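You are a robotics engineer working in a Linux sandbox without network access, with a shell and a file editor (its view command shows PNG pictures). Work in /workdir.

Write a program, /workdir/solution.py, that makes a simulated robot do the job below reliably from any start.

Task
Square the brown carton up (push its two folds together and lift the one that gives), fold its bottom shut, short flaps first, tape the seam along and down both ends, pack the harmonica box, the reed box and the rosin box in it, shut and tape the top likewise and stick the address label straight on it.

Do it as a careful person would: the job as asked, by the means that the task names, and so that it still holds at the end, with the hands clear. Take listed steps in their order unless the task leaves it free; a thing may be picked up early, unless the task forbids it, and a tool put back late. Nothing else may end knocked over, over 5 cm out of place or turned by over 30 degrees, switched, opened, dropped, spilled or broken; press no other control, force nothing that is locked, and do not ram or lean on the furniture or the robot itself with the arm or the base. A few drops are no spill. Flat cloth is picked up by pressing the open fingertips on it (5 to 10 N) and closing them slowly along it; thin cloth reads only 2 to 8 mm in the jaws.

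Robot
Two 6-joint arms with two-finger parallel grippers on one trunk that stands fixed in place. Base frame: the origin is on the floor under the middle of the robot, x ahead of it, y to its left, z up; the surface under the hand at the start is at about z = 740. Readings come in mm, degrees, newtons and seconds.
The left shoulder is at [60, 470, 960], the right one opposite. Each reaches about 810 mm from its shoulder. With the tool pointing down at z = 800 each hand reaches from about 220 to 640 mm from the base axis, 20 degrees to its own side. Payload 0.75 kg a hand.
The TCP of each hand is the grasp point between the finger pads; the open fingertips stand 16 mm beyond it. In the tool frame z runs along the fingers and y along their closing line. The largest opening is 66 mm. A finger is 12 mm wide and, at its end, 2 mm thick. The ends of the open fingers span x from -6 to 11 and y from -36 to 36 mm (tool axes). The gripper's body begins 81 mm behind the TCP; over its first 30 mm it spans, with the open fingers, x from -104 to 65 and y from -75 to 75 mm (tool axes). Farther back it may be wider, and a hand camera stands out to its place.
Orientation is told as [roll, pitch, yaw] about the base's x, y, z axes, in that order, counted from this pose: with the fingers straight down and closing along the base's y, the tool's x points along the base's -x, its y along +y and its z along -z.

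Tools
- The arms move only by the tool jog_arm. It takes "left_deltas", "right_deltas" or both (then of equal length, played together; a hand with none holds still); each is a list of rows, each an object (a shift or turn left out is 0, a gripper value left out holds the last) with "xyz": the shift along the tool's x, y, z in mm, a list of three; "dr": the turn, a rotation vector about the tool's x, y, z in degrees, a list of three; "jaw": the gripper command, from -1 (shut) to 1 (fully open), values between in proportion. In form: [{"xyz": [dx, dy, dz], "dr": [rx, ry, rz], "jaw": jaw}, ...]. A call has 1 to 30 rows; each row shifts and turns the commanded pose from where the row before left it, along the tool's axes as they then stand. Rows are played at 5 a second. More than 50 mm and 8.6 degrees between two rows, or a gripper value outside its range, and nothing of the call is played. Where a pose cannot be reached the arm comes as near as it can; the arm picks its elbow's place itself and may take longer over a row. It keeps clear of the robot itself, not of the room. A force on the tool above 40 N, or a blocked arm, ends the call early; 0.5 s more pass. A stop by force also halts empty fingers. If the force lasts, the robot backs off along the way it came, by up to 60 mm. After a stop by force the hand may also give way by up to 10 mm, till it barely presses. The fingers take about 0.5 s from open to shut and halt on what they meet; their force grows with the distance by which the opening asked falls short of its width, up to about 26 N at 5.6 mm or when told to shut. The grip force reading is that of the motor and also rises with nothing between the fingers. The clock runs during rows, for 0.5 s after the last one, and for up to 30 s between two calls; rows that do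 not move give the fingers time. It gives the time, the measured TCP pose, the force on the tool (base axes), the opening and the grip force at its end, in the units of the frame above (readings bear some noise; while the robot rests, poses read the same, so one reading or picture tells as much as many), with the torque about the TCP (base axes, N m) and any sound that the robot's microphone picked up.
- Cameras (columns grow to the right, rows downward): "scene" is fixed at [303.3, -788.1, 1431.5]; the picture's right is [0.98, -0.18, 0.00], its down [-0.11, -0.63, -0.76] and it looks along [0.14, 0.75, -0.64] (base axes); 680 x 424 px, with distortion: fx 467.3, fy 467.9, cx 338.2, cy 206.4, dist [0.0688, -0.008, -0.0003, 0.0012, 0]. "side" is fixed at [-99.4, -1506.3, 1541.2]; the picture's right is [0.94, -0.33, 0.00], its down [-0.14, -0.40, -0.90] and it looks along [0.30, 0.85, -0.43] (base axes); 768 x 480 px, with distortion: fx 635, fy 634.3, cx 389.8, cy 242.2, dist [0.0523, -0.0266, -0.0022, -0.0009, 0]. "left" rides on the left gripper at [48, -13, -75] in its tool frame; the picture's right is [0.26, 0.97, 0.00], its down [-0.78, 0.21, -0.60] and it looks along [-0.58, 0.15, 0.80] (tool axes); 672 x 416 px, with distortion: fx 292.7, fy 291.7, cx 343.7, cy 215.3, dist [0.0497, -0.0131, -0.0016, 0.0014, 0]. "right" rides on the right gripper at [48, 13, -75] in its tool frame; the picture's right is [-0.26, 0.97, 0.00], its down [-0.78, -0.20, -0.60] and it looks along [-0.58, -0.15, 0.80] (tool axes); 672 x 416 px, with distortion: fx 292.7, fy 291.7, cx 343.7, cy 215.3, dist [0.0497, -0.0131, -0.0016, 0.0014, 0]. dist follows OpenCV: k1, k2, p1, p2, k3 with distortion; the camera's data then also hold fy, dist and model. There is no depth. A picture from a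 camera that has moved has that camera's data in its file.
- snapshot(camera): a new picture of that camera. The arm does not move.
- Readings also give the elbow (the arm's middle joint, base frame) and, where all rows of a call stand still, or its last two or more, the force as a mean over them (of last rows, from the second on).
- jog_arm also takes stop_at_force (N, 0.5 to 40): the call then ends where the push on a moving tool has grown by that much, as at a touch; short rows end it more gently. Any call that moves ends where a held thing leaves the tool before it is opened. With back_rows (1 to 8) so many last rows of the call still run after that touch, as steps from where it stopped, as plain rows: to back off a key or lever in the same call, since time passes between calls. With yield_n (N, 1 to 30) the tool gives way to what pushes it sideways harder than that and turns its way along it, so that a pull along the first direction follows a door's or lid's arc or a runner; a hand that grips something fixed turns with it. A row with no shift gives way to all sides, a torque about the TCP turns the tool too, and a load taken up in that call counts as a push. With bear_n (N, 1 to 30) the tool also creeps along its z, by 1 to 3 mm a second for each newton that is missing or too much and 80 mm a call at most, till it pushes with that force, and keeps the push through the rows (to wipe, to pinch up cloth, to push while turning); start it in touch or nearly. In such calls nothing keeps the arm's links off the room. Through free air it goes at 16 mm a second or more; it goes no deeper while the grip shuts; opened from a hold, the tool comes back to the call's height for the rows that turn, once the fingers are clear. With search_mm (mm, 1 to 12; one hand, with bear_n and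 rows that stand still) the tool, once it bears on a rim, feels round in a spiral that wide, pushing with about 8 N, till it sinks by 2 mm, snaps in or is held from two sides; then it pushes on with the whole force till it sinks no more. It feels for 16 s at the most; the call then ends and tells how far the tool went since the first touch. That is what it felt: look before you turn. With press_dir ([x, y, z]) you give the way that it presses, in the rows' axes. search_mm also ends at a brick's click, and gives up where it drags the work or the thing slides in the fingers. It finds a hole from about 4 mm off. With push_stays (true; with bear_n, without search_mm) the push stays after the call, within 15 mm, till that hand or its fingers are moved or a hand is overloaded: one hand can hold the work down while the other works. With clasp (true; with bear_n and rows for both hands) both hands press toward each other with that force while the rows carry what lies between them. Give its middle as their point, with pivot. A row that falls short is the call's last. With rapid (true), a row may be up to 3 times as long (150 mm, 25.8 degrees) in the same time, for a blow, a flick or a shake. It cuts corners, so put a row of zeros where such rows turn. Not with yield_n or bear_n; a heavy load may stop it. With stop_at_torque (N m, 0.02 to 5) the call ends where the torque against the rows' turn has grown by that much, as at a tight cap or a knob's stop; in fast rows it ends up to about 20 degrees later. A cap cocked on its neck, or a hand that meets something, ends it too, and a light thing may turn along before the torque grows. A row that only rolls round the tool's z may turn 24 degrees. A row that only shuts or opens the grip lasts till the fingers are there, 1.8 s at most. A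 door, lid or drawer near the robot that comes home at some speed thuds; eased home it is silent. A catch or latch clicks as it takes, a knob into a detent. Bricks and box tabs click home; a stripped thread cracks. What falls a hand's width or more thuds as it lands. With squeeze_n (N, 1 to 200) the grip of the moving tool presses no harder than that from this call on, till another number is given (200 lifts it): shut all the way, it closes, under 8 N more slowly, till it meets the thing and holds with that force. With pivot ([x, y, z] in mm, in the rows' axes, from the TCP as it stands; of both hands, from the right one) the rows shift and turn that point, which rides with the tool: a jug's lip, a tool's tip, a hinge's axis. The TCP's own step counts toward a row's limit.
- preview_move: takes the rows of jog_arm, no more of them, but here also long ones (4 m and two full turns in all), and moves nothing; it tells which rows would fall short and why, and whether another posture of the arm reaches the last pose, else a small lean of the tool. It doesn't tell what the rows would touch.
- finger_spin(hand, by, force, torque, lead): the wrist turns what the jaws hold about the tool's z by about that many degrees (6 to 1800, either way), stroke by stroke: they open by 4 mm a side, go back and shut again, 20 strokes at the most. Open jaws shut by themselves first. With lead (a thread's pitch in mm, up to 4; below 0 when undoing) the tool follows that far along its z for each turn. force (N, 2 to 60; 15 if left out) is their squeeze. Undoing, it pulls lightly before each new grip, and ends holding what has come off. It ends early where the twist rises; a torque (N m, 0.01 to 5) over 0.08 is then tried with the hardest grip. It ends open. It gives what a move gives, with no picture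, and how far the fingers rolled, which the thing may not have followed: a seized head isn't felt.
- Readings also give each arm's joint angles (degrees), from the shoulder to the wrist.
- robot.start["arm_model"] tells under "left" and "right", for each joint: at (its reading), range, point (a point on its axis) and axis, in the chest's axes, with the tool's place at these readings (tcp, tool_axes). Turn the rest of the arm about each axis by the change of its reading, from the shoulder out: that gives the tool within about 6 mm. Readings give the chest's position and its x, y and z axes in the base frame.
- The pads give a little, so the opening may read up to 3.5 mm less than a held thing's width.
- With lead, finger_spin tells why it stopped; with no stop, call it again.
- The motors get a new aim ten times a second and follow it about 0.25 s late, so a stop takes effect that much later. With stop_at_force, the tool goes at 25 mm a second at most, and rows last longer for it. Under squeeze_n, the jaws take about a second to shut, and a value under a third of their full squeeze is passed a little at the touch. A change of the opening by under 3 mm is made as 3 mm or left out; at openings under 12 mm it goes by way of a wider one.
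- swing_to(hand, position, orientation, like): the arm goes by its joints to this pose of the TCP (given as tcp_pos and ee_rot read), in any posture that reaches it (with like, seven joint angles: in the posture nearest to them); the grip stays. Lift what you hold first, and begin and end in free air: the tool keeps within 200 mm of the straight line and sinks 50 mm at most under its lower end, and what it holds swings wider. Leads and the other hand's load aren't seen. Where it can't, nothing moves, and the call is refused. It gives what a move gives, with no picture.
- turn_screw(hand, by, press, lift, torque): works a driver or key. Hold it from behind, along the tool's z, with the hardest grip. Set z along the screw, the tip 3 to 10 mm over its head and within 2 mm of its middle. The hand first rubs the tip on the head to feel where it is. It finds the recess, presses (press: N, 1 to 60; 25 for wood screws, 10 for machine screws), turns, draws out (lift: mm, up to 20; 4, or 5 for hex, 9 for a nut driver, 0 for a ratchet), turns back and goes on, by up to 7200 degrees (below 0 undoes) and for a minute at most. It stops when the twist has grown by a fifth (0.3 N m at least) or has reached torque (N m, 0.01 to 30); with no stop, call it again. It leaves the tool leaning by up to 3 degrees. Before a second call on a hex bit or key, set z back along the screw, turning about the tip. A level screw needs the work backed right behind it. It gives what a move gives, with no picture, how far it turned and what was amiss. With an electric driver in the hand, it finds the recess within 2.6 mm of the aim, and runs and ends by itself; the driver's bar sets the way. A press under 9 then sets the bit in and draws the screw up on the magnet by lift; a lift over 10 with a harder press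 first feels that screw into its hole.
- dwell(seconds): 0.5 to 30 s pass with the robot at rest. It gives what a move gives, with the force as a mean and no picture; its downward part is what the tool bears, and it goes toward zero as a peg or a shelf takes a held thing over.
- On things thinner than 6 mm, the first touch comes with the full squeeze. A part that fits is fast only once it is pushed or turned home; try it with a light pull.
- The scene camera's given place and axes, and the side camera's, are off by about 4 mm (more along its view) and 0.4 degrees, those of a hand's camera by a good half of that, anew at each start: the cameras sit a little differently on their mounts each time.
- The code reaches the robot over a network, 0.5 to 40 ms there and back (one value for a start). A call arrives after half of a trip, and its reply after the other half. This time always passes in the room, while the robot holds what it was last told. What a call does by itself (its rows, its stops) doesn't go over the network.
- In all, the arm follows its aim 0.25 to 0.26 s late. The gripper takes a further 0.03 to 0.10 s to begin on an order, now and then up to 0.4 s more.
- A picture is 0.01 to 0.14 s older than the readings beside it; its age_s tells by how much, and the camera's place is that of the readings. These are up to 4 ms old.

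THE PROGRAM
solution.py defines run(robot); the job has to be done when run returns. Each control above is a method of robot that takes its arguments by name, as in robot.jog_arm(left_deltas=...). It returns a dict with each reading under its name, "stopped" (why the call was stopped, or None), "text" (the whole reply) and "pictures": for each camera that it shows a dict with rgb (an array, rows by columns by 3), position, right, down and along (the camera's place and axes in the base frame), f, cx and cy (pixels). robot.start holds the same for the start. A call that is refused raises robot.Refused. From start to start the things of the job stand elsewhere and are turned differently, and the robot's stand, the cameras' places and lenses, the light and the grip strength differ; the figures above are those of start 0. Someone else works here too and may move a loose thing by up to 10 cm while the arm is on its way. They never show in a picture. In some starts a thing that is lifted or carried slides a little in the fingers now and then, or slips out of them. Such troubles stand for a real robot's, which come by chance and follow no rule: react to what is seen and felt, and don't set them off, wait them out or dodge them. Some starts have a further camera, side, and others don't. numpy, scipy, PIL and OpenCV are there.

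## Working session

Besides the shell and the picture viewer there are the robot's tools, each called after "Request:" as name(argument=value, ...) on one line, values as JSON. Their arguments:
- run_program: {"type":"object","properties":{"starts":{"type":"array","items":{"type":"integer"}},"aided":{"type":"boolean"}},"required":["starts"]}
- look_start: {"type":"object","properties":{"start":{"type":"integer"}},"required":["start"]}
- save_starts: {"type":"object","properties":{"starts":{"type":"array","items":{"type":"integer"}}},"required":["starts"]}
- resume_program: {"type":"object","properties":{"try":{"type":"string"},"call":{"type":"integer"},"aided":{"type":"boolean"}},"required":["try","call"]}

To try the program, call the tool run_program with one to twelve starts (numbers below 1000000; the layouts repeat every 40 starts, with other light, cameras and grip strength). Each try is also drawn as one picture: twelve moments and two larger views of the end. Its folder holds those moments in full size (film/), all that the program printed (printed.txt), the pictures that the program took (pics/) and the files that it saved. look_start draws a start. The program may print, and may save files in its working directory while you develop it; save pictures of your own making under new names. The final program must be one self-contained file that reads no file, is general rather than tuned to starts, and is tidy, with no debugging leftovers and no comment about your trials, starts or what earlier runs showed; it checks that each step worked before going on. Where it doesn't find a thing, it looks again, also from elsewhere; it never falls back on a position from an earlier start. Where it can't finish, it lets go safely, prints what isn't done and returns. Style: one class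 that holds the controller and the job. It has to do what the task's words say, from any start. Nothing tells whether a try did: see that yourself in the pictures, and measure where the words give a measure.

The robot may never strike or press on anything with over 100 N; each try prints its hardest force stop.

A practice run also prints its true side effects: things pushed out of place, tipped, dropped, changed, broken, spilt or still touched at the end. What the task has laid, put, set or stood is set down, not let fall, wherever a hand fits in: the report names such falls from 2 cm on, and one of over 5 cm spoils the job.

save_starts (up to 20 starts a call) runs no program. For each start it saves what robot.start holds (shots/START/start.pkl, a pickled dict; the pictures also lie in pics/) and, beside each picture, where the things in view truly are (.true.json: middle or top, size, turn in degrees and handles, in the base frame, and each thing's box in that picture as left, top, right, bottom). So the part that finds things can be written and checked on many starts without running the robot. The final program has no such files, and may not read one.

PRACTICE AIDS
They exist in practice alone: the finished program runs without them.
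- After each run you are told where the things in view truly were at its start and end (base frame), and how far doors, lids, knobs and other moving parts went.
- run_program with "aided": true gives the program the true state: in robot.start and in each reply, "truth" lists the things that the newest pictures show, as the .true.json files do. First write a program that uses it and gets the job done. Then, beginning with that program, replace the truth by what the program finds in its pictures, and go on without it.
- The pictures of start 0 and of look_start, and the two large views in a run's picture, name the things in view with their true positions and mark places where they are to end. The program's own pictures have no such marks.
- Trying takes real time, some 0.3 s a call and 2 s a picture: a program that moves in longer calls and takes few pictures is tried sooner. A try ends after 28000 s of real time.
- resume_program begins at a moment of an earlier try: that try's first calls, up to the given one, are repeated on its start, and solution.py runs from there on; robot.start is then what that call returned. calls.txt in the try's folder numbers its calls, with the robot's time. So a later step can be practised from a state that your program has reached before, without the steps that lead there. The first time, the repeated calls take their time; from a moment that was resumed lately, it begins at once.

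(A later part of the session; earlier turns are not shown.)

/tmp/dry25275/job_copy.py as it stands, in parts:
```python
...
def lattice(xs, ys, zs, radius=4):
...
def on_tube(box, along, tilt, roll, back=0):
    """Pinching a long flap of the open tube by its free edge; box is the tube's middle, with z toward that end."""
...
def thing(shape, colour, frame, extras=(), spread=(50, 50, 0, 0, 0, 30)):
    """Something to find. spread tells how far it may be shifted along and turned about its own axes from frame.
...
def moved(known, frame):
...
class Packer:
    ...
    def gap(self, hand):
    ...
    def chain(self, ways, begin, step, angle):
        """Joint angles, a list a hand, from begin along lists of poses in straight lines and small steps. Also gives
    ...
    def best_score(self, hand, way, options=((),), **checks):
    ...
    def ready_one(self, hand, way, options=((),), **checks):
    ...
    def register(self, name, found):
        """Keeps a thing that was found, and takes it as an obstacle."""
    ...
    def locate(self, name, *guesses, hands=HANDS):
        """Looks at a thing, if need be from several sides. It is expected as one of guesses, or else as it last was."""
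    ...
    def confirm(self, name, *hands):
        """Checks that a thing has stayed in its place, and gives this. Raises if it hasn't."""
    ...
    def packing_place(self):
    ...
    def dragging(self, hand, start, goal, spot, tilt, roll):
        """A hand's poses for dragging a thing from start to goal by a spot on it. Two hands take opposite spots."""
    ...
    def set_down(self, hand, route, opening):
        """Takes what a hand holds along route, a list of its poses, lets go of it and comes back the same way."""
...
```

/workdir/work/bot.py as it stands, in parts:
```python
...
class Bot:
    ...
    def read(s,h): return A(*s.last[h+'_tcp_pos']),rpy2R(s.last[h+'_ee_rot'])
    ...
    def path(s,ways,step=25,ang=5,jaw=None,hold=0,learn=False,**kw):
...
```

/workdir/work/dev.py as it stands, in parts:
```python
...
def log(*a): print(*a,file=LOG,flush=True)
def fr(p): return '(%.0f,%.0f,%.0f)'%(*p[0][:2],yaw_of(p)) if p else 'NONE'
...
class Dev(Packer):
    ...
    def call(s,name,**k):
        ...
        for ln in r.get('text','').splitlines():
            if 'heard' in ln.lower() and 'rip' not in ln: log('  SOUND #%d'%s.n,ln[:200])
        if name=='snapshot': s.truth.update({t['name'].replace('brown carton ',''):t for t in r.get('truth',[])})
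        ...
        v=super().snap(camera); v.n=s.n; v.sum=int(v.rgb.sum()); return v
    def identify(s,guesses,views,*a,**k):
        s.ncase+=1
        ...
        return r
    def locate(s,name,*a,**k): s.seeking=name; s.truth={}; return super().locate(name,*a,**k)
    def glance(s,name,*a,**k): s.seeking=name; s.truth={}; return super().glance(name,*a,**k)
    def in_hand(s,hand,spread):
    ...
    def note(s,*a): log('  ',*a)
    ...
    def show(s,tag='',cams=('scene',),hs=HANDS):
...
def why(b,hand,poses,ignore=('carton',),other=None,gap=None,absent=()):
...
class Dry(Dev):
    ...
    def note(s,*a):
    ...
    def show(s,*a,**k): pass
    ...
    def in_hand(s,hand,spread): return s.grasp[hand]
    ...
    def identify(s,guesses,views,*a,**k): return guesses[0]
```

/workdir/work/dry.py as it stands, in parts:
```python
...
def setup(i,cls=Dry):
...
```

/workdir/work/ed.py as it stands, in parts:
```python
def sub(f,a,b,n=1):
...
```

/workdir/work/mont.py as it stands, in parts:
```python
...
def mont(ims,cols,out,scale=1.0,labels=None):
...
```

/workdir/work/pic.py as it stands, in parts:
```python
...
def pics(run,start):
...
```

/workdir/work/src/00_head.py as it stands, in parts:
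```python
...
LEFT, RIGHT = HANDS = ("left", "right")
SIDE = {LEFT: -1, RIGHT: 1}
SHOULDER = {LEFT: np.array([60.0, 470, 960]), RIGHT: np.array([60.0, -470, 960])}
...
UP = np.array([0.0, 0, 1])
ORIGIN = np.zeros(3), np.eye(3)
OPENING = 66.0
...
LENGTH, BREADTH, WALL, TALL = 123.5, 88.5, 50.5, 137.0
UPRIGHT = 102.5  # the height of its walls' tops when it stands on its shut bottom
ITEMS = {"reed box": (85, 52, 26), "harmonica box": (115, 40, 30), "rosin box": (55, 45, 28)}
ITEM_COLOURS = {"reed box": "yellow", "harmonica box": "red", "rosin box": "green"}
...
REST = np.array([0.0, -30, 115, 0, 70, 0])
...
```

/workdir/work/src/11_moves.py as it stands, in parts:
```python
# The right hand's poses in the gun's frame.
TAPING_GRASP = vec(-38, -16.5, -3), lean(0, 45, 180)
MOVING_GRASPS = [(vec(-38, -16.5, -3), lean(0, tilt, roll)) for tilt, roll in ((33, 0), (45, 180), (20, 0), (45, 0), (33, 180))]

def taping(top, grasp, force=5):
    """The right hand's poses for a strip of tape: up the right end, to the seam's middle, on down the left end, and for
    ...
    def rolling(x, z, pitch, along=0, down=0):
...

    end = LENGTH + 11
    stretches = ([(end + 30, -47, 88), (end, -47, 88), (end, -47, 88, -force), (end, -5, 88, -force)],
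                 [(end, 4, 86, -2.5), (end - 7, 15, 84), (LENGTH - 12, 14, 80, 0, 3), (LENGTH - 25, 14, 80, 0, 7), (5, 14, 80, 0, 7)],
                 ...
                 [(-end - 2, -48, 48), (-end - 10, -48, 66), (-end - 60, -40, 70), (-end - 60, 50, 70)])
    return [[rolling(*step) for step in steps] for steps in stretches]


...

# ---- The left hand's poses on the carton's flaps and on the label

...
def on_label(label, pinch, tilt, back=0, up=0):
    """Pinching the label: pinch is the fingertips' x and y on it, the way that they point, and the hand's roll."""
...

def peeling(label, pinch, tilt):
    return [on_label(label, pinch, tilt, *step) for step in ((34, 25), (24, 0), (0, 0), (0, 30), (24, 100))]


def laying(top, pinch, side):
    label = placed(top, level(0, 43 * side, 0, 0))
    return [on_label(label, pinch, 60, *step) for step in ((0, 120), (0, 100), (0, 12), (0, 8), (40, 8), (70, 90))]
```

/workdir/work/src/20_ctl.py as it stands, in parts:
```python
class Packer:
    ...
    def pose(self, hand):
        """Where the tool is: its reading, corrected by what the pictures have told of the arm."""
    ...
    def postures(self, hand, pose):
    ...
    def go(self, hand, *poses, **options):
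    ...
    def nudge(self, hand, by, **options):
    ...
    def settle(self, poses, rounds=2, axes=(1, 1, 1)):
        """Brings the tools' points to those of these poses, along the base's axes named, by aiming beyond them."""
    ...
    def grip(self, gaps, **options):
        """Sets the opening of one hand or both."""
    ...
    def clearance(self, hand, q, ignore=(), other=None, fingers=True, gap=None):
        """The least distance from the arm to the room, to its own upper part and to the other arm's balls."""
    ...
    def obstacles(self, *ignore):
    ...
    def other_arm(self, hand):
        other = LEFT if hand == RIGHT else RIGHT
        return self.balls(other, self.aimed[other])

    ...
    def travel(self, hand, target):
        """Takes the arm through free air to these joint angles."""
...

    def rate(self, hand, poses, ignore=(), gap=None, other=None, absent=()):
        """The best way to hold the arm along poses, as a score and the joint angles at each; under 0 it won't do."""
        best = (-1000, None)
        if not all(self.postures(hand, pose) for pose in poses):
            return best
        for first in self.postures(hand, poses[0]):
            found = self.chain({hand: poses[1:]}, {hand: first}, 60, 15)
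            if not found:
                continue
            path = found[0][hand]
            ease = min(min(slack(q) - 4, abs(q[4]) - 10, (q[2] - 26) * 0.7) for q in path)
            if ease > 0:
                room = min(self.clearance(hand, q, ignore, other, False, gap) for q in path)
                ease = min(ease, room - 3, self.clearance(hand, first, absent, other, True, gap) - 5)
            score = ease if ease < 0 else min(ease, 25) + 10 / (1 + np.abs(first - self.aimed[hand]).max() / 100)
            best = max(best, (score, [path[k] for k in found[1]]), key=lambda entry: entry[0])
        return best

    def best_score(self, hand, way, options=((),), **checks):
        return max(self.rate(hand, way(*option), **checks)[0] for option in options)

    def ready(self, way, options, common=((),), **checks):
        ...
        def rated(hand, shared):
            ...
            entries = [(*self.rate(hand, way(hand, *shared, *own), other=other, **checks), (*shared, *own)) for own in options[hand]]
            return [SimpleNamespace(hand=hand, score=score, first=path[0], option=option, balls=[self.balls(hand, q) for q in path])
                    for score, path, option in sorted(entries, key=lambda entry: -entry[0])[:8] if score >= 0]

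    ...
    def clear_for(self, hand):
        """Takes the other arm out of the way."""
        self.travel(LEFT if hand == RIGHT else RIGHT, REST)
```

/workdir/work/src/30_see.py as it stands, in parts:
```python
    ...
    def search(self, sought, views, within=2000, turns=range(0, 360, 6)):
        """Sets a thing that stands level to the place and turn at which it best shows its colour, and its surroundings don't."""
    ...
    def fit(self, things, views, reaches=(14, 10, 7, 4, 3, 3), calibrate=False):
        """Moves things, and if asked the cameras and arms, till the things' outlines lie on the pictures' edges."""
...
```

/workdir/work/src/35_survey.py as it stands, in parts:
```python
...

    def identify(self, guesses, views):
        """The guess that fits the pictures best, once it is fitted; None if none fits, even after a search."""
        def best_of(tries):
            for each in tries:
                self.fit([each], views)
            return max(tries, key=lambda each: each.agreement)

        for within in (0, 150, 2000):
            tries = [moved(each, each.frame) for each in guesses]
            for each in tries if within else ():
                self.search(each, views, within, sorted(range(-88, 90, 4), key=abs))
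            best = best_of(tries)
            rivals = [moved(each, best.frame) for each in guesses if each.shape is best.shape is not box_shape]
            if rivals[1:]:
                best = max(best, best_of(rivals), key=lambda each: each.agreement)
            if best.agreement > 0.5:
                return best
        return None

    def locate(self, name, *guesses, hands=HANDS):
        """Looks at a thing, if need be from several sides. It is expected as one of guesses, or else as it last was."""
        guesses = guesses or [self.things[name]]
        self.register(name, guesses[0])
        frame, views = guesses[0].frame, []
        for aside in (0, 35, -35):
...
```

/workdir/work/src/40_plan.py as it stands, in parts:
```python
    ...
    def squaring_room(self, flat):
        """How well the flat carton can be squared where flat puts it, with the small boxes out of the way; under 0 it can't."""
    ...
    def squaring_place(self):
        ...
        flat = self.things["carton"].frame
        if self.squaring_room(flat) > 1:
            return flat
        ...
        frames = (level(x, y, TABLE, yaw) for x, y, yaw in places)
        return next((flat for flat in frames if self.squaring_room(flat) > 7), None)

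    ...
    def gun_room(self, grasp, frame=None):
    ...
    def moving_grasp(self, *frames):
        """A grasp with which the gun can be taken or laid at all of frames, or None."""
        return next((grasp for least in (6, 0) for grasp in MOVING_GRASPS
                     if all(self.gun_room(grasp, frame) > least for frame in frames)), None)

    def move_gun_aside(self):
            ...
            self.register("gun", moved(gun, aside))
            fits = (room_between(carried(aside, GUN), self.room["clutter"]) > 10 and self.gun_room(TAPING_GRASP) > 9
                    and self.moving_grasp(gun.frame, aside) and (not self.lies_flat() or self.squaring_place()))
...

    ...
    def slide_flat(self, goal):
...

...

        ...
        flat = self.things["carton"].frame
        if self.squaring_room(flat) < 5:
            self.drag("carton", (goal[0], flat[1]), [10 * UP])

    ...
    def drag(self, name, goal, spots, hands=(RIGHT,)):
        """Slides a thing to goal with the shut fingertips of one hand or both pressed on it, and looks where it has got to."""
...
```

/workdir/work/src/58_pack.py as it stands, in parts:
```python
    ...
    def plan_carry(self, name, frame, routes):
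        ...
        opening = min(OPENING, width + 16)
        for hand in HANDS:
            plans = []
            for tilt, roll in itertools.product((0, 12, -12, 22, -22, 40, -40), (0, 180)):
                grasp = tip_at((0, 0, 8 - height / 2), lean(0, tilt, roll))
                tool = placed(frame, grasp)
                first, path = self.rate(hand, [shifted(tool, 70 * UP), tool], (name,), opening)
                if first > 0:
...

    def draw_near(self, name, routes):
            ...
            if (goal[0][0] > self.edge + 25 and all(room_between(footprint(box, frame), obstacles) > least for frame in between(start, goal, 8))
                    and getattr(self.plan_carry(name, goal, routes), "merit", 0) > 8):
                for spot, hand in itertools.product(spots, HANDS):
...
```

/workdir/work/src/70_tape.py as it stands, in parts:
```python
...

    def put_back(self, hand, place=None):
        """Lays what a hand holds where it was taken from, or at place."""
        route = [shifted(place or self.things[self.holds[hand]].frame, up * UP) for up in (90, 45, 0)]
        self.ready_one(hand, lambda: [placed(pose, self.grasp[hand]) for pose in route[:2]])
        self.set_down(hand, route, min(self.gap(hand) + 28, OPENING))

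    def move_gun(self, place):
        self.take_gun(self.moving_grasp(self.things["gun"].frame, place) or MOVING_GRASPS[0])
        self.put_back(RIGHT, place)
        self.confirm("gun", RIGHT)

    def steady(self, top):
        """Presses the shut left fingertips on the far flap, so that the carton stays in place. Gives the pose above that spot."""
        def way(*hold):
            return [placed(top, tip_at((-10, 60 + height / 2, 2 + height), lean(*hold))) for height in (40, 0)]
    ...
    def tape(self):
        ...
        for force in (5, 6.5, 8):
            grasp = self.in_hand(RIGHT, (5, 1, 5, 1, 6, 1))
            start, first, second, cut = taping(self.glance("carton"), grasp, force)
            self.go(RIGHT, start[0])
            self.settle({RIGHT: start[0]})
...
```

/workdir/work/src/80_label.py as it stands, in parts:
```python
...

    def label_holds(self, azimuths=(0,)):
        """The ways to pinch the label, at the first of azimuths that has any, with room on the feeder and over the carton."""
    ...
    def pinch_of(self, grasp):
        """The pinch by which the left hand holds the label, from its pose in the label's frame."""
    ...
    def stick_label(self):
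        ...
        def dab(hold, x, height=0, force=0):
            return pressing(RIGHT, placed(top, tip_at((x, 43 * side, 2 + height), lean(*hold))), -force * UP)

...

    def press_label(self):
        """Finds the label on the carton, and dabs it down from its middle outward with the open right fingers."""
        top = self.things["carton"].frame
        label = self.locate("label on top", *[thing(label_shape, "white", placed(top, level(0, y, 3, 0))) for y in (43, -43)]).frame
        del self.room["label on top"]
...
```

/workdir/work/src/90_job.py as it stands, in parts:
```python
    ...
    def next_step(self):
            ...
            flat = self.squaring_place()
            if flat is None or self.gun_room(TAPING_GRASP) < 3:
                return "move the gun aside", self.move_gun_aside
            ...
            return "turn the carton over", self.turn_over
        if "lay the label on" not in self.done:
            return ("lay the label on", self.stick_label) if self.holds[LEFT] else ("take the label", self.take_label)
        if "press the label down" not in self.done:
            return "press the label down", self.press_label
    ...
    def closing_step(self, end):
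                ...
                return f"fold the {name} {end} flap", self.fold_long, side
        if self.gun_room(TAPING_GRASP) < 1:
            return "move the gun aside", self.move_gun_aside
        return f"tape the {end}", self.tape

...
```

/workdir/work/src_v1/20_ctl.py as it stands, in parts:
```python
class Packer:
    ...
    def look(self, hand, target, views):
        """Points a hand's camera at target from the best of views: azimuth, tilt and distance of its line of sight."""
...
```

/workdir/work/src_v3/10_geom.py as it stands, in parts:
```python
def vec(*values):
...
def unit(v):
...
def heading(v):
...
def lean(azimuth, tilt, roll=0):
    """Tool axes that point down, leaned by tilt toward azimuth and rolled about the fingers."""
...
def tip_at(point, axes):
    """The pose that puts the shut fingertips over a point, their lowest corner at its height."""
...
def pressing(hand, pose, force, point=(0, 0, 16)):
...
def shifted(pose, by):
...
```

View /workdir/work/c1.png

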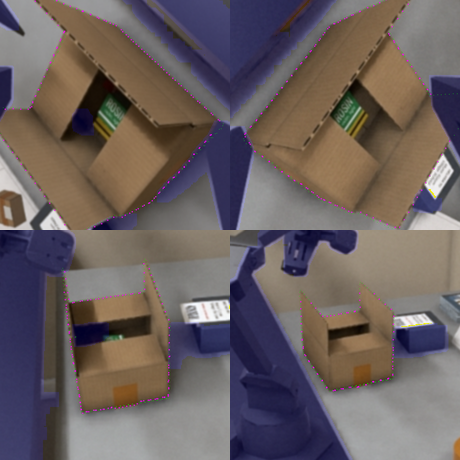

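```bash
cd /workdir/work; cat > /tmp/e4.py <<'EOF'
import sys; sys.path.insert(0,'/workdir/work')
from ed import *
sub('10_geom.py' if 'TAPING_GRASP =' in open('/workdir/work/src/10_geom.py').read() else '11_moves.py',"TAPING_GRASP = vec(-38, -16.5, -3), lean(0, 45, 180)","TAPING_GRASP = vec(-38, -16.5, -3), lean(0, 40, 180)")
F='10_geom.py' if 'def taping' in open('/workdir/work/src/10_geom.py').read() else '11_moves.py'
cut(F,"    end = LENGTH + 11\n","    return [[rolling(*step)","""    end = LENGTH + 11  # the pushes on the ends aim deeper, as the gun gives in the fingers
    stretches = ([(end + 30, -47, 88), (end, -47, 88), (end - 4, -47, 88, -force), (end - 4, -5, 88, -force)],
                 [(end, 4, 86, -2.5), (end - 7, 15, 84), (LENGTH - 12, 14, 80, 0, 3), (LENGTH - 25, 14, 80, 0, 7), (5, 14, 80, 0, 7)],
                 [(20 - LENGTH, 14, 66, 0, 7), (-LENGTH - 4, 13, 56, 0, 3), (-end - 9, 6, 45), (-end - 7, -6, 36),
                  (9 - end, -10, 31, force + 0.5), (9 - end, -48, 31, force + 0.5)],
                 [(-end - 2, -48, 48), (-end - 10, -48, 66), (-end - 60, -40, 70), (-end - 60, 50, 70)])
""")
sub(F,"    label = placed(top, level(0, 43 * side, 0, 0))","    label = placed(top, level(0, LABEL_PLACE * side, 0, 0))")
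sub('00_head.py',"ITEMS = {","LABEL_PLACE = 40  # how far from the seam the label's middle is to lie\nITEMS = {")
sub('80_label.py',"tip_at((x, 43 * side, 2 + height)","tip_at((x, LABEL_PLACE * side, 2 + height)")
sub('80_label.py',"for y in (43, -43)]","for y in (LABEL_PLACE, -LABEL_PLACE)]")
cut('30_see.py' if 'def identify' in open('/workdir/work/src/30_see.py').read() else '35_survey.py',"    def identify","    def locate",'''    def identify(self, guesses, views):
        """The guess that fits the pictures best, once it is fitted; None if none fits, even after a search. The first
        guess, which is the likeliest, wins a near tie."""
        def merit(entry):
            return entry[1].agreement + 0.04 * (entry[0] is guesses[0])

        def best_of(tries):
            for _, each in tries:
                self.fit([each], views)
            return max(tries, key=merit)

        for within in (0, 150, 2000):
            tries = [(each, moved(each, each.frame)) for each in guesses]
            for _, each in tries if within else ():
                self.search(each, views, within, sorted(range(-88, 90, 4), key=abs))
            best = best_of(tries)
            rivals = [(each, moved(each, best[1].frame)) for each in guesses if each.shape is best[1].shape is not box_shape]
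            if rivals[1:]:
                best = max(best, best_of(rivals), key=merit)
            if best[1].agreement > 0.5:
                return best[1]
        return None

''')
sub('70_tape.py',"""            grasp = self.in_hand(RIGHT, (5, 1, 5, 1, 6, 1))
            start, first, second, cut = taping(self.glance("carton"), grasp, force)
""","""            # The gun's weight swivels it between the pads, by four fifths of what the pictures make of it.
            grasp = between(self.grasp[RIGHT], self.in_hand(RIGHT, (5, 1, 5, 1, 6, 1)), 6)[4]
            start, first, second, cut = taping(self.glance("carton"), grasp, force)
            if not self.chain({RIGHT: start + first + second + cut}, self.aimed, 20, 5):
                raise RuntimeError("the gun doesn't reach along the seam")
""")
cut('70_tape.py',"    def put_back","    def move_gun",'''    def put_back(self, hand, place=None):
        """Lays what a hand holds where it was taken from, or at place; or as near to this as it can."""
        def way(x, about):
            frame = placed(shifted(place or self.things[self.holds[hand]].frame, (x, 0, 0)), level(0, 0, 0, about))
            return [shifted(frame, up * UP) for up in (90, 45, 0)]

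        def reached(route):
            return self.best_score(hand, lambda: [placed(pose, self.grasp[hand]) for pose in route[:2]]) > 0

        route = next(filter(reached, itertools.starmap(way, itertools.product((0, 12, -12, 30, 60), (0, 8, -8)))), way(0, 0))
        self.ready_one(hand, lambda: [placed(pose, self.grasp[hand]) for pose in route[:2]])
        self.set_down(hand, route, min(self.gap(hand) + 28, OPENING))

''')
p='/workdir/work/dev.py'; s=open(p).read()
s=s.replace("if 'heard' in ln.lower() and 'rip' not in ln: log(","if 'heard' in ln.lower() and ('snap' in ln or 'rip' not in ln): log(")
open(p,'w').write(s)
EOF
python3 /tmp/e4.py; export OMP_NUM_THREADS=1; (python3 dry.py "[34,21]" v > /tmp/a.txt &  python3 dry.py "[14,29,20,19]" v > /tmp/b.txt; wait); grep -h "^[0-9]\|^== \(move\|put\|slide\)\|WHY" /tmp/a.txt /tmp/b.txt | cut -c1-200; python3 - <<'EOF'
import pickle,sys,os
sys.path.insert(0,'/workdir/work')
from dry import *
for i in (14,29,20,19,21,34,39):
    b=setup(i); print(i,'edge %.0f end %.0f'%(b.edge,b.end),*[n[:4]+fr(t.frame) for n,t in b.things.items()],os.path.exists('/workdir/work/surv_%d.pkl'%i))
EOF
```

```text
34 OK t=1232 calls 448 cpu 15 min score 7
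== move the gun aside
== put the reed box aside
== put the harmonica box aside
== slide the flat carton clear
== move the carton for work on its top
== put the gun back
21 FAIL at move the gun aside: there is no other place for the gun t=133 calls 75 cpu 70 min score 8
== move the gun aside
== put the reed box aside
== put the harmonica box aside
== put the rosin box aside
== move the gun aside
14 FAIL at take the label: there is no room or reach for the next move t=1077 calls 381 cpu 12 min score 8
== move the gun aside
== put the reed box aside
== put the harmonica box aside
== put the rosin box aside
== slide the flat carton clear
== move the carton for work on its top
29 FAIL at take the label: there is no room or reach for the next move t=1035 calls 365 cpu 8 min score 8
== put the reed box aside
== put the harmonica box aside
== put the rosin box aside
== slide the flat carton clear
== move the carton for work on its top
20 FAIL at pack the reed box: no hand finds a way to move the reed box t=616 calls 202 cpu 19 min score 8
== put the harmonica box aside
== slide the flat carton clear
19 FAIL at put the rosin box aside: there is no room for the rosin box t=25 calls 18 cpu 2 min score 35
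== put the reed box aside
== put the rosin box aside
14 edge 211 end 385 cart(301,-304,-86) gun(384,-597,9) labe(577,-91,21) reed(398,-12,-124) harm(237,22,71) rosi(345,148,-121) True
29 edge 220 end 448 cart(338,-266,-85) gun(478,-586,35) labe(577,33,22) reed(343,44,155) harm(288,169,128) rosi(386,225,83) False
20 edge 217 end 385 cart(422,-231,-72) gun(499,-550,30) labe(459,72,14) reed(609,-92,114) harm(300,81,174) rosi(459,267,-12) True
19 edge 253 end 385 cart(431,-234,-60) gun(447,-538,8) labe(565,143,7) reed(391,232,77) harm(520,319,-6) rosi(449,53,-171) True
21 edge 211 end 385 cart(349,-296,-77) gun(414,-592,8) labe(534,-40,3) reed(301,23,-102) harm(213,57,88) rosi(277,199,143) True
34 edge 214 end 454 cart(387,-226,-63) gun(332,-585,13) labe(454,131,-1) reed(341,135,-123) harm(330,299,49) rosi(443,284,51) False
39 edge 223 end 385 cart(372,-226,-172) gun(363,-632,10) labe(471,21,-0) reed(233,5,-86) harm(336,188,72) rosi(426,150,-77) True
```

```bash
cd /workdir/work; grep -h SURVEY ../runs/05[78]_*/log.txt | awk '{printf "%s/%s ",$4,$5}'; echo; cat > /tmp/e5.py <<'EOF'
import sys; sys.path.insert(0,'/workdir/work')
from ed import *
cut('20_ctl.py',"    def rate(","    def best_score",'''    def rate(self, hand, poses, ignore=(), gap=None, other=None, absent=()):
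        """The best way to hold the arm along poses, as a score and the joint angles at each; under 0 it won't do."""
        ways = [(-1000, [self.aimed[hand]])]
        for first in self.postures(hand, poses[0]) if all(self.postures(hand, pose) for pose in poses) else ():
            found = self.chain({hand: poses[1:]}, {hand: first}, 60, 15)
            if not found:
                continue
            path = found[0][hand]
            score = min(min(slack(q) - 4, abs(q[4]) - 10, (q[2] - 26) * 0.7, 25) for q in path)
            if score > 0:
                room = min(self.clearance(hand, q, ignore, other, False, gap) for q in path)
                score = min(score, room - 3, self.clearance(hand, first, absent, other, True, gap) - 5)
            ways.append((score, [path[k] for k in found[1]]))
        return max(ways, key=lambda way: self.handiness(hand, *way))

    def handiness(self, hand, score, path):
        """A score, raised a little if the arm hasn't far to go."""
        return score + (score > 0) * 10 / (1 + np.abs(path[0] - self.aimed[hand]).max() / 100)

''')
sub('20_ctl.py',"""            return [SimpleNamespace(hand=hand, score=score, first=path[0], option=option, balls=[self.balls(hand, q) for q in path])
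                    for score, path, option in sorted(entries, key=lambda entry: -entry[0])[:8] if score >= 0]""",
"""            return [SimpleNamespace(hand=hand, score=self.handiness(hand, score, path), first=path[0], option=option,
                                    balls=[self.balls(hand, q) for q in path])
                    for score, path, option in sorted(entries, key=lambda entry: -self.handiness(hand, *entry[:2]))[:8] if score >= 0]""")
sub('40_plan.py',"self.squaring_room(flat) > 1:","self.squaring_room(flat) > 0.5:")
sub('40_plan.py',"if self.squaring_room(flat) > 7), None)","if self.squaring_room(flat) > 5), None)")
sub('40_plan.py',"for least in (6, 0)","for least in (3, 0)")
sub('40_plan.py',"self.gun_room(TAPING_GRASP) > 9","self.gun_room(TAPING_GRASP) > 5")
sub('40_plan.py',"if self.squaring_room(flat) < 5:","if self.squaring_room(flat) < 2:")
sub('90_job.py',"self.gun_room(TAPING_GRASP) < 3:","self.gun_room(TAPING_GRASP) < 1:")
sub('90_job.py',"        if self.gun_room(TAPING_GRASP) < 1:\n            return \"move the gun aside\", self.move_gun_aside\n        return f","        if self.gun_room(TAPING_GRASP) < 0.5:\n            return \"move the gun aside\", self.move_gun_aside\n        return f")
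sub('58_pack.py','"merit", 0) > 8)','"merit", 0) > 4)')
F='10_geom.py' if 'def laying' in open('/workdir/work/src/10_geom.py').read() else '11_moves.py'
sub(F,"""def laying(top, pinch, side):
    label = placed(top, level(0, LABEL_PLACE * side, 0, 0))
""","""def label_place(top, hand, side):
    return placed(top, level(0, LABEL_PLACE * side, 0, 90 + 90 * SIDE[hand]))


def laying(label, pinch):
""")
sub(F,"# ---- The left hand's poses on the carton's flaps and on the label","# ---- The left hand's poses on the carton's flaps, and either hand's on the label")
cut('80_label.py',"    def label_holds","    def press_label",'''    def label_holds(self, azimuths):
        """A hand, and the ways in which it can pinch the label at one of azimuths, peel it off and lay it on the carton."""
        label, top = self.things["label"].frame, self.things["carton"].frame
        for azimuth, hand in itertools.product(azimuths, HANDS):
            holds = [(pinch, tilt) for roll in (90, -90) for pinch in [(-46, 0, azimuth, roll)] for tilt in (65, 55)
                     if self.best_score(hand, lambda: peeling(label, pinch, tilt), ignore=("label",), gap=22) > 1
                     and self.best_score(hand, lambda side: laying(label_place(top, hand, side), pinch), [(1,), (-1,)], ignore=("carton",)) > 3]
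            if holds:
                return hand, holds
        return None

    def clear_feeder(self):
        """Drags the shut carton to where it leaves a hand room in front of the feeder, if there is such a place."""
        carton = self.things["carton"]
        for by in sorted(itertools.product(range(-60, 121, 20), range(-240, 121, 20)), key=lambda by: math.hypot(*by)):
            goal = shifted(carton.frame, (*by, 0))
            rim = np.vstack([carried(frame, rim_of(LENGTH, BREADTH, (-50,))) for frame in between(carton.frame, goal, 5)[1:]])
            self.register("carton", moved(carton, shifted(goal, 8 * unit(self.things["label"].frame[0] - goal[0]))))
            fits = (rim[:, 0].min() > max(self.edge - 45, 195) and room_between(rim, self.obstacles("carton", "table")) > 8
                    and self.label_holds((0,)))
            self.register("carton", carton)
            if fits:
                self.clear_for(RIGHT)
                return self.drag("carton", goal, [UP])

    def take_label(self):
        """Pinches the end of the label that overhangs the feeder, and peels it off."""
        label = self.locate("label").frame
        if not self.label_holds((0,)):
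            self.clear_feeder()
        hand, holds = self.label_holds((0, -15, 15, -30, 30)) or (LEFT, [])
        self.clear_for(hand)
        self.grip({hand: 22})
        poses, (pinch, _) = self.ready_one(hand, lambda *hold: peeling(label, *hold), holds, ignore=("label",))
        self.confirm("label", hand)
        self.go(hand, poses[1], step=8)
        self.settle({hand: poses[1]})
        self.nudge(hand, poses[2][0] - poses[1][0], step=6)
        self.show("at label", (hand,))
        self.grip({hand: 0}, squeeze_n=200)
        self.go(hand, *poses[3:], step=6)
        self.holds[hand], self.grasp[hand] = "label", on_label(ORIGIN, pinch, 90)
        self.show("peeled", (hand, "scene"))

    def stick_label(self, hand):
        """Lays the label lengthwise on a long flap, and holds it there with the other hand while this one lets go."""
        top, pinch, helper = self.things["carton"].frame, pinch_of(self.grasp[hand]), OTHER[hand]

        def dab(hold, height=0, force=0):
            return pressing(helper, placed(place, tip_at((25, 0, 2 + height), lean(*hold))), -force * UP)

        self.nudge(hand, (top[0][2] + 130 - self.goal(hand)[0][2]) * UP)
        _, (side,) = self.ready_one(hand, lambda side: laying(label_place(top, hand, side), pinch), [(1,), (-1,)], ignore=("carton",))
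        azimuth = yaw_of(label_place(top, helper, side))
        self.look(helper, self.pose(hand)[0] + 60 * self.pose(hand)[1][:, 2],
                  itertools.product((azimuth, azimuth + 45 * SIDE[hand]), (35, 48), (300,)))
        pinch = pinch_of(self.in_hand(hand, (6, 6, 8, 4, 10, 10)))
        self.note("pinch", vec(*pinch))
        place = label_place(self.confirm("carton"), hand, side)
        poses = laying(place, pinch)
        self.go(hand, poses[1])
        self.settle({hand: poses[1]})
        self.show("over", ("left", "scene", "right"))
        self.nudge(hand, poses[2][0] - poses[1][0], step=5)
        self.holds[hand] = None
        self.done.add("lay the label on")
        self.grip({helper: 0})
        _, hold = self.ready_one(helper, lambda *hold: [dab(hold, 50), dab(hold)],
                                 itertools.product((90, 135, 180, -135, -90), (35,), (0, 90, -90, 180)), ignore=("carton",))
        self.go(helper, dab(hold), dab(hold, force=6), step=6)
        self.show("pressed", ("left", "scene"))
        self.grip({hand: 10})
        self.go(hand, *poses[3:5], step=4)
        self.go(hand, poses[5])
        self.go(helper, dab(hold, 50))
        self.show("let go", ("left", "scene"))

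''')
sub(F,"def peeling(",'''def pinch_of(grasp):
    """The pinch by which a hand holds the label, from its pose in the label's frame."""
    return *(grasp[0] + grasp[1] @ (2, 0, 16))[:2], heading(grasp[1][:, 2]), math.copysign(90, grasp[1][2, 1])


def peeling(''')
sub('00_head.py',"SIDE = {LEFT: -1, RIGHT: 1}","SIDE, OTHER = {LEFT: -1, RIGHT: 1}, {LEFT: RIGHT, RIGHT: LEFT}")
sub('20_ctl.py',"""        other = LEFT if hand == RIGHT else RIGHT
        return self.balls(other, self.aimed[other])""","""        return self.balls(OTHER[hand], self.aimed[OTHER[hand]])""")
sub('20_ctl.py',"self.travel(LEFT if hand == RIGHT else RIGHT, REST)","self.travel(OTHER[hand], REST)")
sub('90_job.py',"""        if "lay the label on" not in self.done:
            return ("lay the label on", self.stick_label) if self.holds[LEFT] else ("take the label", self.take_label)
""","""        for hand in HANDS:
            if self.holds[hand] == "label":
                return "lay the label on", self.stick_label, hand
        if "lay the label on" not in self.done:
            return "take the label", self.take_label
""")
EOF
python3 /tmp/e5.py;  export OMP_NUM_THREADS=1; (python3 dry.py "[21,1]" v > /tmp/a.txt &  python3 dry.py "[14,29,20]" v > /tmp/b.txt; wait); grep -h "^[0-9]\|^== \(move\|put\|slide\)\|WHY" /tmp/a.txt /tmp/b.txt | cut -c1-200; grep -A9 "== take the label" /tmp/b.txt | cut -c1-120
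```

```text
211.0/394.0 217.0/442.0 253.0/400.0 247.0/394.0 211.0/442.0 217.0/394.0 247.0/394.0 211.0/400.0 205.0/496.0 253.0/394.0 211.0/394.0 217.0/442.0 127.0/442.0 247.0/394.0 151.0/442.0 211.0/442.0 217.0/442.0 217.0/442.0 247.0/388.0 211.0/400.0 301.0/394.0 
21 FAIL at move the gun aside: there is no other place for the gun t=0 calls 1 cpu 60 min score 0
== move the gun aside
1 OK t=1127 calls 403 cpu 11 min score 2
== put the reed box aside
== put the harmonica box aside
== slide the flat carton clear
== move the carton for work on its top
14 FAIL at lay the label on: there is no room or reach for the next move t=1176 calls 416 cpu 16 min score 2
== move the gun aside
== put the reed box aside
== put the harmonica box aside
== put the rosin box aside
== slide the flat carton clear
== move the carton for work on its top
WHY left (-50.00000000000001, 35, 300, 0) unreach [(0, 815)]
WHY left (-50.00000000000001, 35, 300, 45) unreach [(0, 820)]
WHY left (-50.00000000000001, 35, 300, -45) unreach [(0, 762)]
29 FAIL at lay the label on: there is no room or reach for the next move t=1104 calls 389 cpu 9 min score 2
== put the reed box aside
== put the harmonica box aside
== put the rosin box aside
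== slide the flat carton clear
== move the carton for work on its top
WHY left (90, 35, 0) unreach [(0, 696), (1, 689)]
WHY left (90, 35, 90) unreach [(0, 693), (1, 687)]
WHY left (90, 35, -90) unreach [(0, 697), (1, 691)]
20 FAIL at pack the reed box: no hand finds a way to move the reed box t=662 calls 222 cpu 34 min score 8
== move the gun aside
== put the harmonica box aside
== slide the flat carton clear
== take the label
chosen ('left', (-32.323499623899174, 35, 470, -90)) score 33
chosen ('right', (51.29065407408868, 48, 470, 0)) score 34
chosen ('right', (array([0., 0., 1.]), 13, -90)) score 32
chosen ('left', (-69.21234500128816, 48, 470, -90)) score 32
chosen ('right', (42.480485063075854, 35, 470, -45)) score 32
chosen ('right', ((-46, 0, 0, -90), 55)) score 13
== lay the label on
chosen ('right', (-1,)) score 15
WHY left (-50.00000000000001, 35, 300, 0) unreach [(0, 815)]
--
== take the label
chosen ('left', (-25.20653746905552, 35, 470, -45)) score 33
chosen ('right', (59.213636718288036, 48, 470, 0)) score 34
chosen ('right', (array([0., 0., 1.]), 0, 0)) score 32
chosen ('left', (-80.86188009310303, 48, 470, -45)) score 32
chosen ('right', (57.701403369803344, 35, 470, 0)) score 32
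chosen ('right', ((-46, 0, 0, -90), 55)) score 15
== lay the label on
chosen ('right', (-1,)) score 24
chosen ('left', (-50.00000000000001, 48, 300, -90)) score 31
```

```bash
cd /workdir/work; grep -l "^dragged" ../runs/05[78]*/log.txt | tr '\n' ' '; ./sec 058 2 "take the label" 200 | grep -A1 "dragged\|carton uprigh" | cut -c1-200 | head -8; cat > /tmp/t2.py <<'EOF'
import sys; sys.path.insert(0,'/workdir/work')
from dry import *
b=setup(21); del b.room['gun']; R=[]
for x,y,yaw in itertools.product(range(345,461,16),range(-360,-200,16),range(-114,-65,8)):
    r=b.squaring_room(level(x,y,TABLE,yaw))
    if r>0: R.append((round(r,1),x,y,yaw))
print(sorted(R)[::-1][:12])
b=setup(20); b.register('carton',thing(upright_shape,'brown',shifted(b.packing_place(),UPRIGHT*UP),(0,)*4)); print(fr(b.things['carton'].frame),[ (round(m[0]-200),m[1]) for m,_,_ in b.room['clutter']][6:14])
box=b.things['reed box']
for tilt,roll in itertools.product((0,12,-12,22,-22),(0,180)):
    tool=placed(box.frame,tip_at((0,0,-5),lean(0,tilt,roll))); print(tilt,roll,why(b,RIGHT,[shifted(tool,70*UP),tool],('reed box',))[0])
for hold in DRAG_HOLDS: print(hold,why(b,RIGHT,b.dragging(RIGHT,box.frame,shifted(box.frame,(-40,-60,0)),vec(0,17,13),*hold),('reed box',))[0])
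EOF
python3 /tmp/t2.py | cut -c1-260
```

```text
../runs/057_start0/log.txt ../runs/057_start11/log.txt ../runs/057_start13/log.txt ../runs/057_start17/log.txt ../runs/057_start2/log.txt ../runs/057_start3/log.txt ../runs/057_start4/log.txt ../runs/057_start5/log.txt ../runs/057_start6/log.txt ../runs/057_start7/log.txt ../runs/058_start0/log.txt ../runs/058_start11/log.txt ../runs/058_start12/log.txt ../runs/058_start13/log.txt ../runs/058_start16/log.txt ../runs/058_start2/log.txt ../runs/058_start25/log.txt ../runs/058_start26/log.txt ../runs/058_start4/log.txt ../runs/058_start5/log.txt ../runs/058_start8/log.txt  case68/2 carton uprigh (382,-130,-48) [90.2 90. 90.3 90.8] err [-0.7 2.3 0.4] [-0. 0. -0. -1.] a0.86 tilt 90 
dragged #804 L p[ 390 114 1128] e[-1 -2 1] F[ 2 -3 2] g65.8 R p[ 358 -167 860] e[-4 7 7] F[-6 0 5] g0 | [438, -122, 792] -57 90 btf=90 ftf=90 ltf=90 lw=89 rbf=89 rtf=90 rw=89
 case69/4 carton uprigh (365,-169,-57) [90.2 90. 90.3 90.8] err [-1.8 1.9 -0.5] [-0. 0. -0. -1.] a0.88 tilt 90 
at label #821 L p[524 9 825] e[-1 -1 0] F[-6 7 3] g22.1 R p[ 348 -470 1095] e[-2 -1 0] F[0 0 1] g66 | [438, -122, 792] -57 90 btf=90 ftf=90 ltf=90 lw=89 rtf=90 rw=89
[(np.float64(3.8), 345, -312, -90), (np.float64(3.5), 361, -312, -90), (np.float64(2.9), 361, -248, -82), (np.float64(2.3), 361, -264, -82), (np.float64(2.3), 361, -280, -82), (np.float64(1.0), 361, -232, -82), (np.float64(0.1), 361, -216, -82)]
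(299,-27,-85) [(744, np.float64(-340.0)), (744, np.float64(-280.0)), (744, np.float64(-220.0)), (762, np.float64(-160.0)), (762, np.float64(-100.0)), (780, np.float64(-40.0)), (798, np.float64(20.0)), (780, np.float64(80.0))]
0 0 u
0 180 u
12 0 u
12 180 u
-12 0 u
-12 180 u
22 0 u
22 180 u
-22 0 u
-22 180 u
(0, 0) u
(0, 90) u
(0, -90) u
(0, 180) u
(13, 0) u
(13, 90) u
(13, -90) u
(13, 180) u
```

```bash
cd /workdir/work; cat > /tmp/t2.py <<'EOF'
import sys; sys.path.insert(0,'/workdir/work')
from dry import *
b=setup(21); g=b.room.pop('gun')
tube = placed(level(0, -235, BREADTH, -90), (ORIGIN[0], rx(90)))
for p in ((345,-312,-90),(361,-264,-82),(333,-280,-86),(335,-250,-82),(345,-280,-90)):
    flat=level(*p[:2],TABLE,p[2]); fold=placed(flat,LEFT_FOLD)
    sweep = np.vstack([carried(fold, lattice(np.linspace(-137, 137, 7), np.linspace(-330, 20, 9), (75,), 0)),carried(flat, rim_of(205, 137, (8,)))])
    print(p,{n:round(room_between(sweep,b.room[n])) for n in ('label','shelf')},'gun',round(room_between(sweep,g)))
    for hand, way, options in ((RIGHT, poking, [()]), (LEFT, stopping, [(90,), (-90,)]), (RIGHT, forking, [(90,), (-90,)]),(LEFT, lambda *hold: [on_tube(tube, *hold)], TUBE_HOLDS)):
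        kk=dict(gap=OPENING*(way is forking),ignore=('carton','table',*ITEMS),absent=ITEMS); W=lambda *o:[placed(fold,q) for q in way(*o)]
        sc,o=max((b.rate(hand,W(*o),**kk)[0],o) for o in options)
        if sc<8: print('   ',way.__name__,round(sc,1),o,why(b,hand,W(*o),**kk)[0])
EOF
python3 /tmp/t2.py | cut -c1-200; python3 - <<'EOF'
import sys; sys.path.insert(0,'/workdir/work')
from pic import *
I=[]
for s in (12,16):
    P=pics('058',s); F=[P[k] for k in sorted(P)][:16]
    I+=[Image.open(f).convert('RGB') for f in (F[6],F[9],F[14])]
mont(I,3,'/workdir/work/c1.png',0.6)
EOF
```

```text
(345, -312, -90) {'label': 5, 'shelf': 25} gun 3
    stopping 6.2 (90,) q4 27..54 q5 21..31 q6 -160..-136 q3>64 q2<59 shelf 32 first 22
    <lambda> 3.8 (-85, 50, 180) q4 -108..-108 q5 38..38 q6 -147..-147 q3>48 q2<62 shelf 21 first 21
(361, -264, -82) {'label': 6, 'shelf': 11} gun 65
    stopping 2.3 (-90,) q4 28..82 q5 12..21 q6 -4..47 q3>82 q2<51 label 39 first 35
    <lambda> 6.9 (-85, 50, 180) q4 -105..-105 q5 47..47 q6 -146..-146 q3>54 q2<59 shelf 21 first 21
(333, -280, -86) {'label': 23, 'shelf': -2} gun 44
    stopping 4.5 (-90,) q4 29..76 q5 14..23 q6 0..44 q3>79 q2<52 label 50 first 35
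    <lambda> 7.7 (-85, 50, 180) q4 -107..-107 q5 45..45 q6 -144..-144 q3>56 q2<58 shelf 21 first 21
(335, -250, -82) {'label': 30, 'shelf': -15} gun 83
    stopping 0.5 (-90,) q4 31..105 q5 10..17 q6 -26..45 q3>90 q2<48 shelf 40 first 35
(345, -280, -90) {'label': -2, 'shelf': 25} gun 35
```

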